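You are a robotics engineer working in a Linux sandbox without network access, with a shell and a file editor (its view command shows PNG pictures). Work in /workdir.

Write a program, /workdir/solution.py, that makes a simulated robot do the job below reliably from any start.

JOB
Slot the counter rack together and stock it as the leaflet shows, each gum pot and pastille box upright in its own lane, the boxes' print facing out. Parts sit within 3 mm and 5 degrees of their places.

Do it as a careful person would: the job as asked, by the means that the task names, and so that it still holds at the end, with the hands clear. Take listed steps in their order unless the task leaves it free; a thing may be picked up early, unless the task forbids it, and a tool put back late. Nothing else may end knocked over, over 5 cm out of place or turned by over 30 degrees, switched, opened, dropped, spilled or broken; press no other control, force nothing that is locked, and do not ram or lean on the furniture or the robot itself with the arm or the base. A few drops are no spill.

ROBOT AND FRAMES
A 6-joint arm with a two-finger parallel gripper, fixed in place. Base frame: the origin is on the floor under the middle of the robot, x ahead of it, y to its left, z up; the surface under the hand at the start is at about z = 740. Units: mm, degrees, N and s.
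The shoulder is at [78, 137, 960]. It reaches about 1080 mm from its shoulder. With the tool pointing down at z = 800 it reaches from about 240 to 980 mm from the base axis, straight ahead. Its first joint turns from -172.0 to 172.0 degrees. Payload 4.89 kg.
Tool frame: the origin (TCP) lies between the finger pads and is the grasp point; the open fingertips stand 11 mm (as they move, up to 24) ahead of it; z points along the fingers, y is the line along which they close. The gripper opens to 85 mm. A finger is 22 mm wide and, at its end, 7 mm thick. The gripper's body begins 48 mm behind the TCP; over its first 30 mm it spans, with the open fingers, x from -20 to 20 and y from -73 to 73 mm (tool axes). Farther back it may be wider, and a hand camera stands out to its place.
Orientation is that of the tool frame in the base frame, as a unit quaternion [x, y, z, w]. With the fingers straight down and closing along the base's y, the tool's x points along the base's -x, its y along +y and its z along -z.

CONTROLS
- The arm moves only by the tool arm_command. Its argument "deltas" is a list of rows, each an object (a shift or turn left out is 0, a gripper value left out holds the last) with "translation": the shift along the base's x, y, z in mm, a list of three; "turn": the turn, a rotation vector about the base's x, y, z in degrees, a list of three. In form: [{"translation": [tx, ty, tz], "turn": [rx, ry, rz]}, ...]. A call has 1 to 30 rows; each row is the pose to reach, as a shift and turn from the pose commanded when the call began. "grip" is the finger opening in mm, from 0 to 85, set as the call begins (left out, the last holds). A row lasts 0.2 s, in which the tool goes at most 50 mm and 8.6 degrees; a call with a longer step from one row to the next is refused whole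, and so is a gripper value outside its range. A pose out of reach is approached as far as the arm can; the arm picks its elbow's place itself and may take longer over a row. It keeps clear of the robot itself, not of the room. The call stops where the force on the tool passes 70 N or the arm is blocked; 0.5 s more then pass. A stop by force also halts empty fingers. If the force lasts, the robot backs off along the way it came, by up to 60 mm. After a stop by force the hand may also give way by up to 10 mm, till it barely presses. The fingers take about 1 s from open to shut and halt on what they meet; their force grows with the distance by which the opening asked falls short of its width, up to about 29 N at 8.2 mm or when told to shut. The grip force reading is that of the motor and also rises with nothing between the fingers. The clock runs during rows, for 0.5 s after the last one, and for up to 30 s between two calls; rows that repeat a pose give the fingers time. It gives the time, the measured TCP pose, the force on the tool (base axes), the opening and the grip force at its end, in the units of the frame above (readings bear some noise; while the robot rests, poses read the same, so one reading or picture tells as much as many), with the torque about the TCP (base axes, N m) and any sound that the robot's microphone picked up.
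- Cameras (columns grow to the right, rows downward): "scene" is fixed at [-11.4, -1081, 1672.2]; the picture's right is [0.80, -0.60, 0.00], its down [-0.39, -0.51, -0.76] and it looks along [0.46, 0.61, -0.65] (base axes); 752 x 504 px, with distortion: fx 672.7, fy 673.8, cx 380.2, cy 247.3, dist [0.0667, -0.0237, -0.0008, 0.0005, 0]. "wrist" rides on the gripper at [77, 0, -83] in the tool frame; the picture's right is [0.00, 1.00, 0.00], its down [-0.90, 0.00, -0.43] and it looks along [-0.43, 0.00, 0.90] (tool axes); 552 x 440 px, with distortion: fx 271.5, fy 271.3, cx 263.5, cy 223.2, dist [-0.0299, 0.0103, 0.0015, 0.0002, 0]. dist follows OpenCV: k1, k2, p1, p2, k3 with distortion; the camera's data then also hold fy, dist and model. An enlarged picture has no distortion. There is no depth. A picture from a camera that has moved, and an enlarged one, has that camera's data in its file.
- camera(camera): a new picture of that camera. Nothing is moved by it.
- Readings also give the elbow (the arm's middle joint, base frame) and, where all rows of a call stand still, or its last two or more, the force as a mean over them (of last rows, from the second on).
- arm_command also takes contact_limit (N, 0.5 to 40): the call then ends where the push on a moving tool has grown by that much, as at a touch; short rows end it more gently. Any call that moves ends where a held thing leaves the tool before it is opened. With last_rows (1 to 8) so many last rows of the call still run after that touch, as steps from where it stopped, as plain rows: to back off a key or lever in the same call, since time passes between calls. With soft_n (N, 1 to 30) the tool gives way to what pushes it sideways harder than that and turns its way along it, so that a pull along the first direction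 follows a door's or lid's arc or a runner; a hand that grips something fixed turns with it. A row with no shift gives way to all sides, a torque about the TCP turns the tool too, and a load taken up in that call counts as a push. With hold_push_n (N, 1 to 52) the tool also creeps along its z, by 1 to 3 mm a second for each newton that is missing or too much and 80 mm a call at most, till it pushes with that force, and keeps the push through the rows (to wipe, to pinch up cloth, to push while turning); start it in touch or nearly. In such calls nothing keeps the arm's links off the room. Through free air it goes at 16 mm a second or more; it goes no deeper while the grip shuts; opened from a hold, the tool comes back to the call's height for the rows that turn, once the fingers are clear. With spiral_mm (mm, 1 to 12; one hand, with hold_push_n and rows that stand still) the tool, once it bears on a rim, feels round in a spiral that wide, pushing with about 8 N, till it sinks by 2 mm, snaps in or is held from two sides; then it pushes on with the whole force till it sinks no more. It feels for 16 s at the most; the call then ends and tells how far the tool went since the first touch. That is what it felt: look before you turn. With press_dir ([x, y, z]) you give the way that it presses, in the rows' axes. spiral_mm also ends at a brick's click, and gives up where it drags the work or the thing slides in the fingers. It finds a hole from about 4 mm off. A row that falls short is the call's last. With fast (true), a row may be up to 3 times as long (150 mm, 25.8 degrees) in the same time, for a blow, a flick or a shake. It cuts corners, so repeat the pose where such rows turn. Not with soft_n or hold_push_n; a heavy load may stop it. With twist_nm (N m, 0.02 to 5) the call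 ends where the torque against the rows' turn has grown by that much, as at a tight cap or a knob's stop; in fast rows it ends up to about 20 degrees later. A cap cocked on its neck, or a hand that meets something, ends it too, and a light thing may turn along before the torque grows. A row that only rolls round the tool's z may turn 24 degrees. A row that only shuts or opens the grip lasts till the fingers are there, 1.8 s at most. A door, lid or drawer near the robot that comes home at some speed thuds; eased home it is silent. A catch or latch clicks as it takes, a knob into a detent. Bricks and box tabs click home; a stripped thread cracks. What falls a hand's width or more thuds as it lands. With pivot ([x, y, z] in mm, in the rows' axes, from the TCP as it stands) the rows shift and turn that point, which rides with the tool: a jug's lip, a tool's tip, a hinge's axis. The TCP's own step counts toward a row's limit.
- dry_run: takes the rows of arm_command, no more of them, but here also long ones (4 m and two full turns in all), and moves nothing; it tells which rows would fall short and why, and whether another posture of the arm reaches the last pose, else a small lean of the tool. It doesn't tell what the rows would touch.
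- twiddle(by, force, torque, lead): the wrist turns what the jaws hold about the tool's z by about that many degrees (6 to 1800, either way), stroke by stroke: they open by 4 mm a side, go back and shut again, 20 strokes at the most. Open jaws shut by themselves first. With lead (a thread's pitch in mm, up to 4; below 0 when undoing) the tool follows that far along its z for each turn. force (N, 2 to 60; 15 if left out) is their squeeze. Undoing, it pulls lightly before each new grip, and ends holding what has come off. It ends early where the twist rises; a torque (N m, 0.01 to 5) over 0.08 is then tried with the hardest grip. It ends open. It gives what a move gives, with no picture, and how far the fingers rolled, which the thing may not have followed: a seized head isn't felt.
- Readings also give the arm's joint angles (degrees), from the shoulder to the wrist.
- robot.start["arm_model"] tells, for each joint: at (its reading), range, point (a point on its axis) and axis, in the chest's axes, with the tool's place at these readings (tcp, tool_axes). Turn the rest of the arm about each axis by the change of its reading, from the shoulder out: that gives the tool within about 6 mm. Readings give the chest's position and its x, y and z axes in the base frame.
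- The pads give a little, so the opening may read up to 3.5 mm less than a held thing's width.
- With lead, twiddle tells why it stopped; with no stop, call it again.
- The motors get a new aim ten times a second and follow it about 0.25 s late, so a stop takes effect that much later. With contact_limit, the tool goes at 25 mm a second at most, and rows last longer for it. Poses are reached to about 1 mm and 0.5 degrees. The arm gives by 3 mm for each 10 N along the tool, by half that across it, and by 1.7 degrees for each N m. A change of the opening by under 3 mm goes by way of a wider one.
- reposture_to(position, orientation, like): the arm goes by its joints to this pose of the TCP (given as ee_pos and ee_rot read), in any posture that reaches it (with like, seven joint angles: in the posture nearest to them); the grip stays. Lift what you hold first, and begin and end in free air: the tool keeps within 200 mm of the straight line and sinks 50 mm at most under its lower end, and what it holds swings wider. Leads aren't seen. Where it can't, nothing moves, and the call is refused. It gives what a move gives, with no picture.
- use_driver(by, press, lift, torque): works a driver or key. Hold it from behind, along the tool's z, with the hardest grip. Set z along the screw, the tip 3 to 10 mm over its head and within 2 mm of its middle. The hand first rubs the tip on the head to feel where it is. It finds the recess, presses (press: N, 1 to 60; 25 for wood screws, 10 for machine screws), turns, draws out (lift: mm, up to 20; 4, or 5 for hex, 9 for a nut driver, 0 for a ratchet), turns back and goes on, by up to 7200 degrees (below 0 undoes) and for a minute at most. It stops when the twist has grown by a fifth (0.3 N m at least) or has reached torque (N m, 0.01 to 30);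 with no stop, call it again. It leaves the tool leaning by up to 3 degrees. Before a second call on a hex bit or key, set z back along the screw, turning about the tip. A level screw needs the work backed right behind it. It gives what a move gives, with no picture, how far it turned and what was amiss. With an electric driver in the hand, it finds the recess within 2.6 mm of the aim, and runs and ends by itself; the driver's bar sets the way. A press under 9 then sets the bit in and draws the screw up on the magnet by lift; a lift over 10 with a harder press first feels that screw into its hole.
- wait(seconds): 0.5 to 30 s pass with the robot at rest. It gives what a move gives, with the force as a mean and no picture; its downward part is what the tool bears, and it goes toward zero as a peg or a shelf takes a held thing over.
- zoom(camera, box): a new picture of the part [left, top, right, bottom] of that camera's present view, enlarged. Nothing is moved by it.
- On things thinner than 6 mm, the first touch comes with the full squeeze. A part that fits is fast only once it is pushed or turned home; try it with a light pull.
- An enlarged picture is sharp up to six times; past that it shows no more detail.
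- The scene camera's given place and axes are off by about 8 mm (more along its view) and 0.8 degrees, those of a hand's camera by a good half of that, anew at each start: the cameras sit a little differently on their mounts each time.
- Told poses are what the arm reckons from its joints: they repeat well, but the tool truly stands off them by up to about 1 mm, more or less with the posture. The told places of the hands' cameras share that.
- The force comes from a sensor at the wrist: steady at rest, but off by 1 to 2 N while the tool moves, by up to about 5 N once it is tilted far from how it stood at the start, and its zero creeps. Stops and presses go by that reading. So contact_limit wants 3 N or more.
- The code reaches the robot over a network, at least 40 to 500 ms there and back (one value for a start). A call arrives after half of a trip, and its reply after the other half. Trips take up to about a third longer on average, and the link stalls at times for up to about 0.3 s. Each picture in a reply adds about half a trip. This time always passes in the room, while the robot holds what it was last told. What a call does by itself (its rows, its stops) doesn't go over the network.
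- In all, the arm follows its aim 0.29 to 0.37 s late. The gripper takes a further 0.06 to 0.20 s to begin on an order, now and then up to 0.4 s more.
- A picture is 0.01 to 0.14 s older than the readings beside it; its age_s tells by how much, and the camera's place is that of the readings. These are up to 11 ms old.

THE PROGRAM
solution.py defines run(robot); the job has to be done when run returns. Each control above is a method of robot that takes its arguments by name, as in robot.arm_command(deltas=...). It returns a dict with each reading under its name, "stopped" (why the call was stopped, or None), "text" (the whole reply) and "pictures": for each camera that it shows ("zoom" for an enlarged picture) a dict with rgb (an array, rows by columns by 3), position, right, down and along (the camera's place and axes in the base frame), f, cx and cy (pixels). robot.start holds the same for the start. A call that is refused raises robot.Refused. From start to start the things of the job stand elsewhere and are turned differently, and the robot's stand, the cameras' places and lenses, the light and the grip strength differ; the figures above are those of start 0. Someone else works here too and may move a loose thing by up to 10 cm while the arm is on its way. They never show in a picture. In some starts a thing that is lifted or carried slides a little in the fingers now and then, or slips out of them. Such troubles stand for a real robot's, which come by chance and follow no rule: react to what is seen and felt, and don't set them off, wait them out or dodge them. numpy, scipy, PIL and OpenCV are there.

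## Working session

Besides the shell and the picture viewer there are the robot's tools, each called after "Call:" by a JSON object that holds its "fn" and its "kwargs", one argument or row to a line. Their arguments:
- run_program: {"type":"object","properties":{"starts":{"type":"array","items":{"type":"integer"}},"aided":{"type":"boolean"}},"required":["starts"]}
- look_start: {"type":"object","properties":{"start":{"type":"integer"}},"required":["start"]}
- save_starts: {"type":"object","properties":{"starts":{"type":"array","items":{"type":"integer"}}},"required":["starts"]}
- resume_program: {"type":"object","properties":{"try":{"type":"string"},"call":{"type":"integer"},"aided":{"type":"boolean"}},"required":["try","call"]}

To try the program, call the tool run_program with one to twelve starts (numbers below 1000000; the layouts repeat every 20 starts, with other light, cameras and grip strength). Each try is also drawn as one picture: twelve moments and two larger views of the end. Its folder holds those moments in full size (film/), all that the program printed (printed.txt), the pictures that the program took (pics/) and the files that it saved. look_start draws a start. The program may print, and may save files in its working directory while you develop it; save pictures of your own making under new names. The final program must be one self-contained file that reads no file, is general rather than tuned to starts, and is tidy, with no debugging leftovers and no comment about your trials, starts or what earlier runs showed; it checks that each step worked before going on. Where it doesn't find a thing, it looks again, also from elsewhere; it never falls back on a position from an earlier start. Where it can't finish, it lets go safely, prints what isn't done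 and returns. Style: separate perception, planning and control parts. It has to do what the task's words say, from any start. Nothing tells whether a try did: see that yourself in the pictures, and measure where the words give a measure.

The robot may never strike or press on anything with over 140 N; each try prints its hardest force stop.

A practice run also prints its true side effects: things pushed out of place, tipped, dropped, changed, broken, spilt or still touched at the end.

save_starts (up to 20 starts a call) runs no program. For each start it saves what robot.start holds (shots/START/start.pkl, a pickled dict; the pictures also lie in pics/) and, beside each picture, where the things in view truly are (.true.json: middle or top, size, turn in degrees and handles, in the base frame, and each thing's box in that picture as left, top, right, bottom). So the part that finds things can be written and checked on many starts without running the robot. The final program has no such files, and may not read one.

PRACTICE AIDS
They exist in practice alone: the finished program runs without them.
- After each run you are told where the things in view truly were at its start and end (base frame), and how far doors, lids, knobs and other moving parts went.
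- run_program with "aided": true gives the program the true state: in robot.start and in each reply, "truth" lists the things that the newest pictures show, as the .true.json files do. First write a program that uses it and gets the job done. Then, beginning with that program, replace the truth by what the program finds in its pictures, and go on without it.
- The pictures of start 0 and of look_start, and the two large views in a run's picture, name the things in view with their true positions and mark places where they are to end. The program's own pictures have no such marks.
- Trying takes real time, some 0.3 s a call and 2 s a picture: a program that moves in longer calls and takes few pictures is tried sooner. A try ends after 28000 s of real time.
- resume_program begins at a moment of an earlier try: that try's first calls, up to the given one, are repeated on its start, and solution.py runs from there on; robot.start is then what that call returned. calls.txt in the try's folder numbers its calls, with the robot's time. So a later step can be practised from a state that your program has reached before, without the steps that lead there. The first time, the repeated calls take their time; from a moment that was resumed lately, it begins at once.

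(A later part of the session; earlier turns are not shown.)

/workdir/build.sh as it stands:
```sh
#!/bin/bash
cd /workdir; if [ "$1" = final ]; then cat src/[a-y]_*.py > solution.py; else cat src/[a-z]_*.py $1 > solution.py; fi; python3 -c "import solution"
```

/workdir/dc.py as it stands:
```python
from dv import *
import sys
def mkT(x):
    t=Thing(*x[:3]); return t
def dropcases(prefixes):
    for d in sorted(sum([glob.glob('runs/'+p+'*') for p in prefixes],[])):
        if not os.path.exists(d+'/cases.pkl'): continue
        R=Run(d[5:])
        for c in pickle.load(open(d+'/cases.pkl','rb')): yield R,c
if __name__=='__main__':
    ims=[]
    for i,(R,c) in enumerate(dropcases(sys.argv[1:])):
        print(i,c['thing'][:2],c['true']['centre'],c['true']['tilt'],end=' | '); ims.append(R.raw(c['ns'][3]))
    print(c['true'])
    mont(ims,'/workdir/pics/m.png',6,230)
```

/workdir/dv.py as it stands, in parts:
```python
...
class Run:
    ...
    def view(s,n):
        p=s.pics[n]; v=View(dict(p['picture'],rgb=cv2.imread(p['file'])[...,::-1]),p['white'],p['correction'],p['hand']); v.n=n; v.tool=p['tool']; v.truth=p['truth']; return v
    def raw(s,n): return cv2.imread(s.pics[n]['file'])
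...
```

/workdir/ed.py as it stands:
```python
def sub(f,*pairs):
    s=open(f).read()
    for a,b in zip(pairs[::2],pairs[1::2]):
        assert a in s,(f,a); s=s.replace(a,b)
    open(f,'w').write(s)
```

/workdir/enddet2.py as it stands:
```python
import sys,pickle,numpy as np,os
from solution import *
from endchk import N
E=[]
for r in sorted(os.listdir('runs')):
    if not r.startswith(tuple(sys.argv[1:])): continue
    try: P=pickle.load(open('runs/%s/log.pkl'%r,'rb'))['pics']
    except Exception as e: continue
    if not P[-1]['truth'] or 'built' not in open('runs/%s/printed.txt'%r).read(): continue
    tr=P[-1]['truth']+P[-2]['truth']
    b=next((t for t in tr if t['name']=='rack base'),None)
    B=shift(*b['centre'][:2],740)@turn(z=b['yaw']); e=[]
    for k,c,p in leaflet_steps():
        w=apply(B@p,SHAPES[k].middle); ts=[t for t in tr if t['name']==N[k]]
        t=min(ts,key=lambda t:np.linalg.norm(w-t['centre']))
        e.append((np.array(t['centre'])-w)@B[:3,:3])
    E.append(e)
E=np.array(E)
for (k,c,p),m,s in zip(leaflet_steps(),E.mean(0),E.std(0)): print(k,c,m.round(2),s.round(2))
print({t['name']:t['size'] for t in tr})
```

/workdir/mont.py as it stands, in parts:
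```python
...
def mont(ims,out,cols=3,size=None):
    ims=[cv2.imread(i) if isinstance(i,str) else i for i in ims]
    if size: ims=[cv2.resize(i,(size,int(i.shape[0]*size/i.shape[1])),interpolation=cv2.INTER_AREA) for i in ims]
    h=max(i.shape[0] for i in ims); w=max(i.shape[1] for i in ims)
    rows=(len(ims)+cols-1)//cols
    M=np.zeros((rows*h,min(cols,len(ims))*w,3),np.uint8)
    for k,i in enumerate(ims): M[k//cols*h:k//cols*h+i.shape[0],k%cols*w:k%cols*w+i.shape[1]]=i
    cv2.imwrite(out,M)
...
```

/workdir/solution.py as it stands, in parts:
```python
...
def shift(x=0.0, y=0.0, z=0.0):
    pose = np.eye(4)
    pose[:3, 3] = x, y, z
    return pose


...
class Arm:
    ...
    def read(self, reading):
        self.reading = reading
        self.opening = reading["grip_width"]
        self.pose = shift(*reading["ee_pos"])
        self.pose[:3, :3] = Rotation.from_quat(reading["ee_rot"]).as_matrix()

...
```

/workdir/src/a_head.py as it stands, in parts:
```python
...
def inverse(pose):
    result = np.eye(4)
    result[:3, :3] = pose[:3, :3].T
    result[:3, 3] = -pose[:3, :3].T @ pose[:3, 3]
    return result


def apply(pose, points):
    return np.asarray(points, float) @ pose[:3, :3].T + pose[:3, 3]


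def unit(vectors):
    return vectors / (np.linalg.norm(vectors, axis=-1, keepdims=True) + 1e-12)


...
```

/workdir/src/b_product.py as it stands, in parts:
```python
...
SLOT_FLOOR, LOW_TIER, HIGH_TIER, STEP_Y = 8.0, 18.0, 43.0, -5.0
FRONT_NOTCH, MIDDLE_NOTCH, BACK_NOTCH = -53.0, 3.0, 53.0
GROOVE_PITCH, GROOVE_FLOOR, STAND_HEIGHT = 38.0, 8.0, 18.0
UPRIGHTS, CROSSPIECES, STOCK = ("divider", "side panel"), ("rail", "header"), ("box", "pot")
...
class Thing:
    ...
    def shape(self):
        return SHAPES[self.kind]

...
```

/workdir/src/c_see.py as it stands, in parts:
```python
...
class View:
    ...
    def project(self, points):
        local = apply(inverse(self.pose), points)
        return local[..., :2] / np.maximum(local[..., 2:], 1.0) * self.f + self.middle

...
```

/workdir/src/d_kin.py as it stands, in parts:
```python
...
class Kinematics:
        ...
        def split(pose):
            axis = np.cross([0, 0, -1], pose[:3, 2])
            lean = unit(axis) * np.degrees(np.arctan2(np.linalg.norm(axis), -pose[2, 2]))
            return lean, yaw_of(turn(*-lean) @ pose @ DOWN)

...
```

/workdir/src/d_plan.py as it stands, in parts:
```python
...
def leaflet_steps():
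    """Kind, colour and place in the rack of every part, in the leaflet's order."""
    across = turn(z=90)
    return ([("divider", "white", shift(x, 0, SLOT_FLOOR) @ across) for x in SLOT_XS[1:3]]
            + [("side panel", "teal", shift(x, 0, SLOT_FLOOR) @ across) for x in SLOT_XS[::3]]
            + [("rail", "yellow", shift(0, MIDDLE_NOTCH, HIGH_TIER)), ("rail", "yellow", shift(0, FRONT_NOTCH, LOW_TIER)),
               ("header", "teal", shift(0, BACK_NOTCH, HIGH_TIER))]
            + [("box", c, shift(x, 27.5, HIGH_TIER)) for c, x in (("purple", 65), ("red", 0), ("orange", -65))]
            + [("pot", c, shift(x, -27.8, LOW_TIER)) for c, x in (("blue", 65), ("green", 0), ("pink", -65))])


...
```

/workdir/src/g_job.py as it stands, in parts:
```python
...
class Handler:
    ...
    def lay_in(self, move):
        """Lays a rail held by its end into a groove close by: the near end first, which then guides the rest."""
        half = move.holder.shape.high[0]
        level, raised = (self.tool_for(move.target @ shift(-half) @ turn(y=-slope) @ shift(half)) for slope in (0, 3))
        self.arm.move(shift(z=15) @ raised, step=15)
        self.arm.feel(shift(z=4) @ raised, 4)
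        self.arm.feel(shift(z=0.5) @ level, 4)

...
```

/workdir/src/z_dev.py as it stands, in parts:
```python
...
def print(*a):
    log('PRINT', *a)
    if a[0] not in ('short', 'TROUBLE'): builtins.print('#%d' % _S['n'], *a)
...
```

```bash
cd /workdir && cat > t22.py <<'E'
from dc import *
C=list(dropcases(['020','021'])); P=pickle.load(open('t11.pkl','rb')); ims=[]
for i,(R,c) in enumerate(C):
    if i==3: continue
    t=mkT(c['thing'])
    if t.kind not in UPRIGHTS: continue
    p=P[i]; v=R.view(c['ns'][3]); s=np.sign(apply(inverse(p),v.eye)[1])
    if abs(unit(apply(inverse(p),v.eye))[1])<0.7: continue
    X,Z=np.meshgrid(np.arange(-72,72,.25),np.arange(100,-8,-.25))
    u=v.project(apply(p,np.stack([X,0*X+2.5*s,Z],-1)))
    im=cv2.remap(R.raw(c['ns'][3]),np.float32(u),None,cv2.INTER_CUBIC)
    for q in t.shape.points[t.shape.points[:,1]>2.4]: cv2.circle(im,(int((q[0]+72)*4),int((100-q[2])*4)),1,(255,0,255),-1)
    ims.append(im); print(i,t.kind)
mont(ims[:6],'/workdir/pics/m.png',2,576)
E
python3 t22.py
```

```text
13 divider
17 side panel
19 divider
21 side panel
27 divider
29 side panel
31 divider
```

View /workdir/pics/m.png

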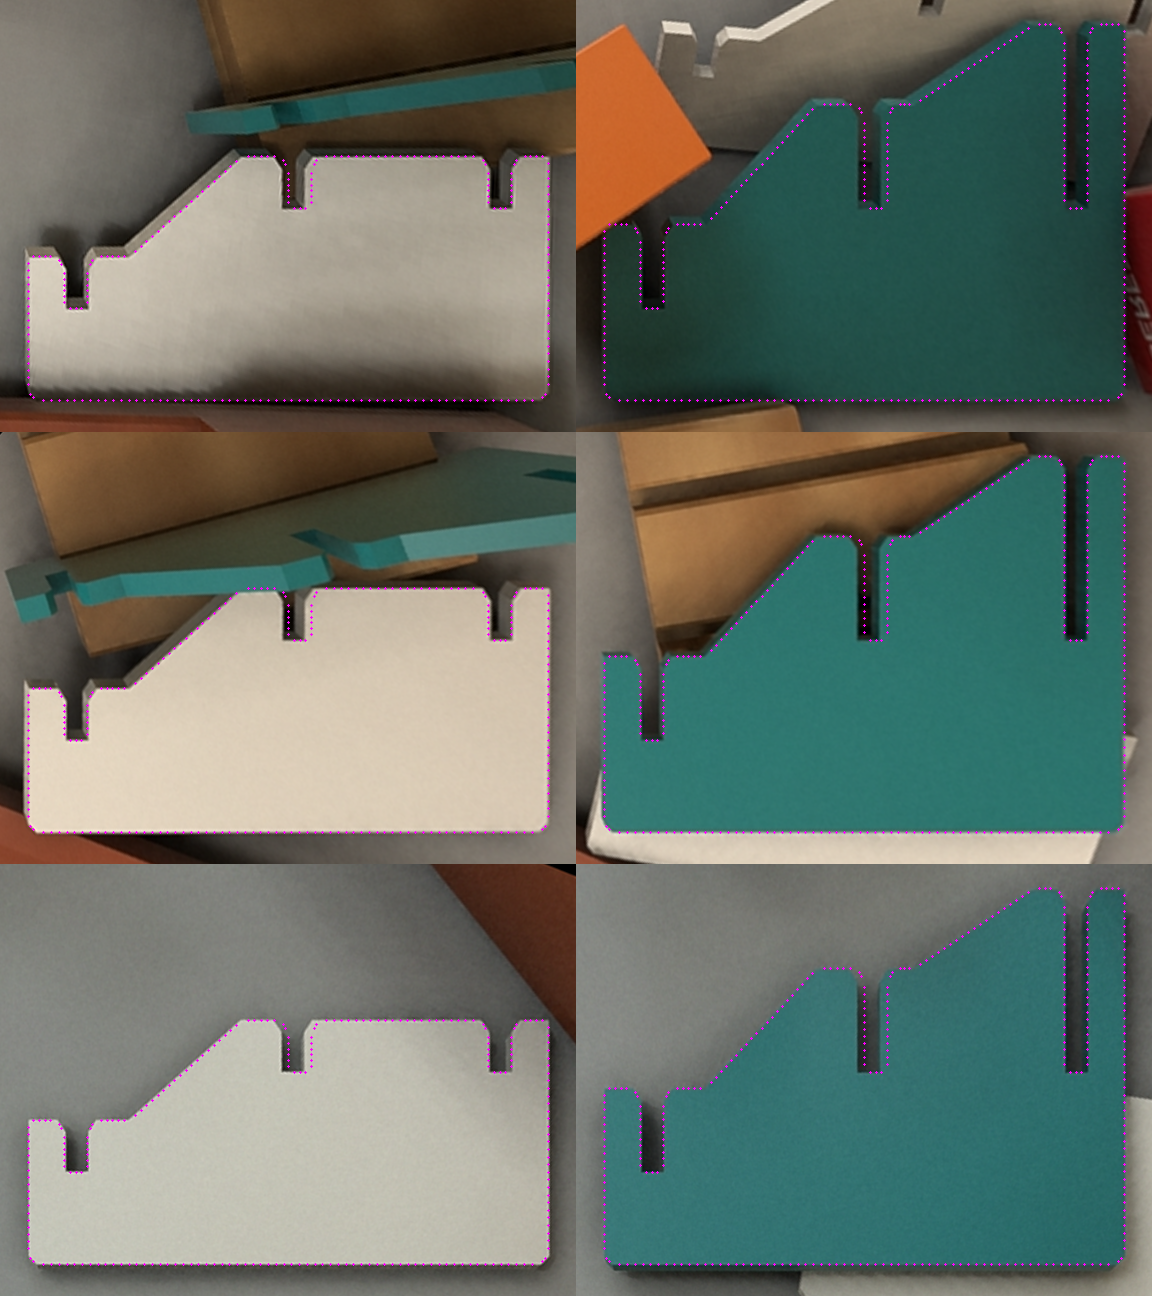

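```bash
cd /workdir && python3 - <<'E'
from ed import sub
sub('src/b_product.py','-53.0, 3.0, 53.0','-53.0, 1.5, 53.0')
sub('src/d_plan.py','shift(x, 27.5, HIGH_TIER)','shift(x, 27.3, HIGH_TIER)')
sub('src/g_job.py','level, raised = (self','level, sloping = (self','shift(z=15) @ raised, step','shift(z=15) @ sloping, step','shift(z=4) @ raised, 4','shift(z=4) @ sloping, 4')
E
cat ed.py; cat src/c_tumble.py src/d_kin.py; ./build.sh final; python3 -m pyflakes solution.py; python3 - <<'E'
import ast,re,collections
s=open('/workdir/solution.py').read(); t=ast.parse(s)
names=set()
for n in ast.walk(t):
    if isinstance(n,(ast.FunctionDef,ast.ClassDef)): names.add(n.name)
    if isinstance(n,ast.Name) and isinstance(n.ctx,ast.Store): names.add(n.id)
    if isinstance(n,ast.Attribute) and isinstance(n.ctx,ast.Store): names.add(n.attr)
    if isinstance(n,ast.alias): names.add(n.asname or n.name)
    if isinstance(n,ast.arg): names.add(n.arg)
c=collections.Counter(re.findall(r'\w+',s))
print([n for n in names if c[n]<2]); print(max(map(len,s.split('\n'))), sum(len(l)>120 for l in s.split('\n')))
E
```

```text
def sub(f,*pairs):
    s=open(f).read()
    for a,b in zip(pairs[::2],pairs[1::2]):
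        assert a in s,(f,a); s=s.replace(a,b)
    open(f,'w').write(s)


def whiteness(view, scale, backed):
    """How well pixels match white plastic: pale, and brighter than the table or in front of a coloured thing."""
    pale = np.clip(view.mask("white") * 4, 0, 1)
    level = np.log(cv2.GaussianBlur(view.rgb.mean(2), (0, 0), 0.8) + 0.05)
    around = cv2.GaussianBlur(level * pale, (0, 0), 10 * scale) / (cv2.GaussianBlur(pale, (0, 0), 10 * scale) + 1e-3)
    table = np.median(np.r_[level[pale > 0.5], 0])
    return pale * np.clip(0.15 + (level - around) / 0.15 + np.maximum(level - table - 0.12, 0) / 0.3 + backed, 0, 1)


def evidence(view, thing, others):
    """For each pixel, how much it speaks for (positive) or against (negative) the thing being seen there."""
    def square(mm):
        return np.ones((2 * int(mm * scale) + 3,) * 2)

    scale = view.scale(view.on_level(view.size / 2, TABLE_Z + 20))
    twins = view.paint(view.blank(), np.r_[view.hand, triangles_of(t for t in others if t.colour == thing.colour)], 1)
    if thing.colour == "white":
        alike = whiteness(view, scale, cv2.erode(view.paint(view.blank(), triangles_of(others), 1), square(1.5)))
    else:
        colour, print_size = ("glossy teal", 16) if thing.kind == "header" else (DISTINCT.get(thing.colour, thing.colour), 4)
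        alike = cv2.morphologyEx(np.minimum(2 * view.mask(colour), 1), cv2.MORPH_CLOSE, square(print_size))
    return np.float32((1.8 * alike - 0.8) * (1 - cv2.dilate(twins, square(1))))


def glimpses(view, thing, others):
    """Places of the patches that might be a part lying any way, each with its share of the part's size."""
    sides = np.sort(thing.shape.high - thing.shape.low)
    patches = cv2.medianBlur(np.uint8(evidence(view, thing, others) > 0.7), 3)
    count, labels, boxes, middles = cv2.connectedComponentsWithStats(cv2.dilate(patches, np.ones((5, 5))))
    areas, found = np.bincount(labels.ravel(), patches.ravel(), count), []
    for area, box, middle in zip(areas[1:], boxes[1:], middles[1:]):
        place = view.on_level(middle, TABLE_Z + 25)
        scale = view.scale(place)
        share = area / scale ** 2 / (sides[1] * sides[2])
        if 0.06 < share < 3 and 0.25 < (box[2:4].max() - 4) / scale / sides[2] < 1.7:
            found.append((min(share, 0.5), place))
    return found


def looseness(shape):
    """The shifts and turns along a shape's axes that move its far corners by a millimetre."""
    return np.r_[1, 1, 1, np.degrees(1 / np.linalg.norm((shape.high - shape.middle) * (1 - np.eye(3)), axis=1))]


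def silhouette_poses(views, thing, others, upright):
    """Poses near a thing's rough place, upright or turned any way, at which it covers the most evidence.

    Many guesses climb on ever sharper pictures, and the worst of them are dropped after each round.
    """
    shape, random, count = thing.shape, np.random.default_rng(0), 400 if upright else 1300
    hull = ConvexHull(shape.vertices - shape.middle)
    corners = hull.points[hull.vertices]
    images = [evidence(view, thing, others) for view in views]
    depths = [view.depths(triangles_of(others)) for view in views]

    def judged(turns, centres):
        lowest = (turns[:, 2] @ corners.T).min(1)
        centres = np.c_[np.clip(centres, thing.centre - 70, thing.centre + 70)[:, :2],
                        np.clip(centres[:, 2] + lowest, TABLE_Z, TABLE_Z + 110) - lowest]
        placed, merits = points @ turns.transpose(0, 2, 1) + centres[:, None], 0.0
        for view, image, depth in zip(views, blurred, depths):
            columns, rows = np.int32(np.clip(view.project(placed) + 0.5, 0, view.size - 1)).transpose(2, 0, 1)
            facing = np.abs((unit(view.eye - centres)[:, None] @ turns)[:, 0] @ normals.T)
            in_front = (placed - view.eye) @ view.pose[:3, 2] < depth[rows, columns] + 4
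            merits = merits + (np.where(in_front, image[rows, columns], -0.1) * facing).sum(1)
        return turns, centres, merits

    free = np.array([not upright, not upright, True])
    turns = Rotation.from_quat(random.normal(size=(count, 4)) * np.r_[free, 1]).as_matrix()
    centres = thing.centre + random.normal(0, 18, (count, 3))
    for blur in (9.0, 5.0, 3.0, 1.5):
        points, normals = scatter(hull.points[hull.simplices], 60 * count // len(turns))
        sizes = [0.5 * blur * view.scale(thing.centre) for view in views]
        blurred = [cv2.GaussianBlur(cv2.dilate(image, np.ones((2 * int(size / 2) + 1,) * 2)), (0, 0), size)
                   for image, size in zip(images, sizes)]
        turns, centres, merits = judged(turns, centres)
        for _ in range(25):
            steps = random.normal(0, blur, (len(turns), 6)) * random.uniform(0.1, 1, (len(turns), 1)) * looseness(shape)
            tried = judged(turns @ Rotation.from_rotvec(2 * steps[:, 3:] * free, degrees=True).as_matrix(), centres + steps[:, :3])
            better = tried[2] > merits
            turns[better], centres[better], merits[better] = (values[better] for values in tried)
        best = np.argsort(-merits)[:len(turns) // 3]
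        turns, centres = turns[best], centres[best]
    poses = []
    for rotation, centre in zip(turns, centres):
        pose = shift(*centre)
        pose[:3, :3] = rotation
        if all(cKDTree(apply(other, corners)).query(apply(pose, corners))[0].max() > 6 for other in poses):
            poses.append(pose)
    return [pose @ shift(*-shape.middle) for pose in poses]


def print_agreement(views, thing, pose, others):
    """Positive where the print on a box or pot shows that a pose has it the right way up, else negative."""
    shape, agreement = thing.shape, 0.0
    heights = np.linspace(8, 2 * shape.middle[2] - 8, 60)
    printed = sum((low < heights) & (heights < high) for low, high in PRINT_BANDS[thing.kind])
    foot = shape.points[:, 2] == shape.low[2]
    for view in views:
        facing = (shape.first * unit(apply(inverse(pose), view.eye) - shape.points)).sum(1) > 0.15
        for point in shape.points[foot & facing]:
            line = apply(pose, point * (1, 1, 0) + heights[:, None] * (0, 0, 1))
            shown = view.shows(line, triangles_of(others))
            if shown.mean() > 0.6:
                ink = view.colours(line[shown]).min(1)
                ink = np.maximum(ink - np.median(ink), 0)
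                agreement += (ink - ink.mean()) @ (printed - printed[::-1])[shown]
    return agreement


def notch_agreement(views, thing, pose, others):
    """Positive where the notches of a rail or header board show that a pose has it the right way up, else negative."""
    agreement = 0.0
    for view, x, (sign, z) in product(views, SLOT_XS, ((1, 4), (-1, thing.shape.high[2] - 4))):
        face = 2.5 * np.sign(apply(inverse(pose), view.eye)[1])
        points = apply(pose, [(x + step, face, z) for step in (-9, 0, 9)])
        if view.shows(points, triangles_of(others)).all():
            left, middle, right = np.log(view.colours(points) + 0.1)
            contrast = min(np.linalg.norm(middle - left), np.linalg.norm(middle - right))
            agreement += sign * (min(contrast, 0.4) - 0.15)
    return agreement


def tumbled_fit(views, scene, thing, others):
    """Fits a part that may lie any way near its rough place, from hand camera views and a scene view."""
    middle = shift(*thing.shape.middle)

    def fitted(pose, doubt):
        found = fit(views, thing, pose, doubt * looseness(thing.shape), others, pose @ middle)
        twin = any(np.linalg.norm((found.pose @ middle)[:3, 3] - t.centre) < 10 for t in others if t.kind == thing.kind)
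        return Fit(pose) if twin else found

    def likeliest(candidates):
        return max(candidates, key=lambda f: f.edges + f.cover / 3)

    flips = [middle @ turn(*axis) @ inverse(middle) for axis in np.r_[[(0, 0, 0)], 180 * np.eye(3)]]
    standing, *_ = silhouette_poses(views + [scene], thing, others, upright=True)
    fits = [fitted(shift(z=TABLE_Z + level - standing[2, 3]) @ standing, 2) for level in (0, SLOT_FLOOR, LOW_TIER, HIGH_TIER)]
    fits += [fitted(pose @ flip, 2) for pose in silhouette_poses(views + [scene], thing, others, upright=False)[:3]
             for flip in flips[:4 if thing.kind in UPRIGHTS else 2 if thing.kind in CROSSPIECES else 1]]
    fits += [fitted(pose, np.array([8, 1, 0.5, 1, 0.5, 1])) for pose in thing.likely
             if np.linalg.norm((pose @ middle)[:3, 3] - thing.centre) < 80]
    best = likeliest([fitted(f.pose, 1.5) for f in sorted(fits, key=lambda f: -f.edges)[:3]])
    for lean in (15, -15, 30, -30, 10, -10):
        if best.edges < 0.8 and thing.kind != "pot":
            best = likeliest([best, fitted(fitted(best.pose @ middle @ turn(x=lean) @ inverse(middle), 2).pose, 1.5)])
    if thing.kind == "box":
        poses = [levelled(best.pose @ middle @ turn(z=roll)) @ inverse(middle) for roll in (0, 90)]
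        best = likeliest([best] + [fitted(fitted(shift(z=-height_of(thing.shape, p)) @ p, 3).pose, 1.5) for p in poses])
    agreement = print_agreement if thing.kind in STOCK else notch_agreement
    upside_down = thing.kind not in UPRIGHTS and agreement(views + [scene], thing, best.pose, others) < 0
    best = fitted(best.pose @ flips[1] if upside_down else best.pose, 0.8)
    if thing.kind == "pot":
        best.pose = best.pose @ turn(z=np.degrees(np.arctan2(best.pose[2, 1], best.pose[2, 0])))
    return best


def plausible(found, thing, others):
    """Whether a fit of a fallen part shows enough of it, and has it resting on something."""
    least = {"box": (0.62, 0.6), "pot": (0.36, 0.65), "header": (0.42, 0.12), "divider": (0.58, 0.25)}
    edges, cover = least.get(thing.kind, (0.5, 0.45))
    outside = apply(found.pose, np.r_[thing.shape.points, thing.shape.skin])
    gap = cKDTree(np.concatenate([t.surface for t in others])).query(outside)[0].min()
    height = height_of(thing.shape, found.pose)
    return found.edges > edges and found.cover > cover and height > -4 and min(gap, height) < 4
# ================================================================ planning

DOWN = turn(y=180)


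class Kinematics:
    """Reach and wrist angle of the arm, in the posture that it has at the start."""

    ROLL_LIMIT = 166.0

    def __init__(self, start):
        model = start["arm_model"]
        points, axes = np.array(model["point"]), np.array(model["axis"])
        across = axes[1]

        def span(a, b):
            return np.linalg.norm(np.cross(points[b] - points[a], across))

        self.shoulder = points[0] + start["chest position"]
        self.length = span(1, 3) + span(3, 4)
        self.sideways = (points[5] - points[0]) @ across
        self.wrist = abs((points[6] - points[5]) @ axes[5])
        self.hand = (np.array(model["tcp"]) - points[5]) @ axes[6]

    def wrist_joints(self, pose):
        """The middles of the three wrist housings, from the hand to the forearm."""
        first = pose[:3, 3] - self.hand * pose[:3, 2]
        x, y, _ = first - self.shoulder
        swing = np.arctan2(y, x) - np.arcsin(min(1.0, self.sideways / np.hypot(x, y)))
        left = np.array([-np.sin(swing), np.cos(swing), 0])
        second = first - self.wrist * unit(np.cross(pose[:3, 2], left))
        return np.array([first, second, second - self.sideways * left])

    def solve(self, pose):
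        """First joint's angle, last joint's angle, and the reach that is to spare."""
        first, second, third = self.wrist_joints(pose)
        link, stretch = second - first, np.linalg.norm(third - self.shoulder)
        roll = np.degrees(np.arctan2(np.cross(link, pose[:3, 0]) @ pose[:3, 2], link @ pose[:3, 0]))
        room = np.hypot(*(first - self.shoulder)[:2]) - 230
        return self.bearing(third), roll, min(self.length - stretch, stretch - 170, room)

    def reaches(self, pose, spare=8.0):
        _, roll, margin = self.solve(pose)
        return abs(roll) <= self.ROLL_LIMIT and margin >= spare

    def bearing(self, point):
        return np.degrees(np.arctan2(point[1] - self.shoulder[1], point[0] - self.shoulder[0]))

    def leaned(self, pose):
        """The pose with the fingers leaning outward as little as brings it within reach."""
        bearing = np.radians(self.bearing(pose[:3, 3]))
        for lean in range(0, 62, 2):
            result = turn(lean * np.sin(bearing), -lean * np.cos(bearing)) @ pose
            result[:3, 3] = pose[:3, 3]
            if self.solve(result)[2] >= 8.0:
                return result
        return pose

    def line(self, start, goal, step, angle):
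        """Poses from start to goal, turning the way round that the last joint allows."""
        def split(pose):
            axis = np.cross([0, 0, -1], pose[:3, 2])
            lean = unit(axis) * np.degrees(np.arctan2(np.linalg.norm(axis), -pose[2, 2]))
            return lean, yaw_of(turn(*-lean) @ pose @ DOWN)

        (lean0, yaw0), (lean1, yaw1) = split(start), split(goal)
        (swing0, roll0, _), (swing1, roll1, _) = self.solve(start), self.solve(goal)
        allowed = swing1 - swing0 - roll1 + roll0
        spin = allowed + wrap(yaw1 - yaw0 - allowed)
        way = goal[:3, 3] - start[:3, 3]
        count = int(max(np.linalg.norm(way) / step, (abs(spin) + np.linalg.norm(lean1 - lean0)) / angle))
        speeds = np.array([1 / 3, 2 / 3] + [1] * (count - 1) + [2 / 3, 1 / 3] if count else [1.0])
        return [shift(*(start[:3, 3] + s * way)) @ turn(*(lean0 + s * (lean1 - lean0))) @ turn(z=yaw0 + s * spin) @ DOWN
                for s in speeds.cumsum() / speeds.sum()]


['run']
132 19
python3.13: No module named pyflakes
```

```bash
cd /workdir && timeout 550 python3 t4.py 2>&1 | cut -c1-150 | tail -22; ./build.sh; df -h /workdir | tail -1
```

```text
0 5s d d s s r r30/30>R0w5 r h b b b p p p
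1 6s d d s s r r30/30>R0w5 r h b b b p p p
2 5s d d s s r r30/30>R0w5 r h b b b p p10/10 p20/20
3 7s d d s s r h>P0w5 r h b b b p p p
4 5s d d s s r r30/30>R0w5 r h b b b p p20/20 p
5 4s d d s s r r30/30>R0w5 r h b b b p10/10 p p25/25
6 7s d d s s r h>P0w5 r h b b b p p p
7 7s d d s s r h>P0w5 r h b b b p p p
8 6s d d s s r r30/30>R0w5 r h b b b p p p
9 4s d d s s r r30/30>R0w5 r h b b b p p p20/20
10 4s d d s10/10 s r h>P0w5 r h b b b p p40/40 p20/20
11 4s d d s s r r30/30>R0w5 r h10/10 b b b p p10/10 p10/10
12 7s d d s s r h>P0w5 r h b b b p p p
13 5s d d s s r r30/30>R0w5 r h b b b p p p
14 7s d d s s r h>P0w5 r h b b b p p p
15 7s d d s s r r30/30>R0w5 r h b b b p p p
16 7s d d s s r r30/30>R0w5 r h b b b p p p
17 6s d d s s r h>P0w5 r h b b b p p p10/10
18 5s d d s s r r30/30>R0w5 r h b b b p p p
19 5s d d s s r r30/30>R0w5 r h b b b p p p
/dev/vda        252G  4.6G   77G   6% /
```

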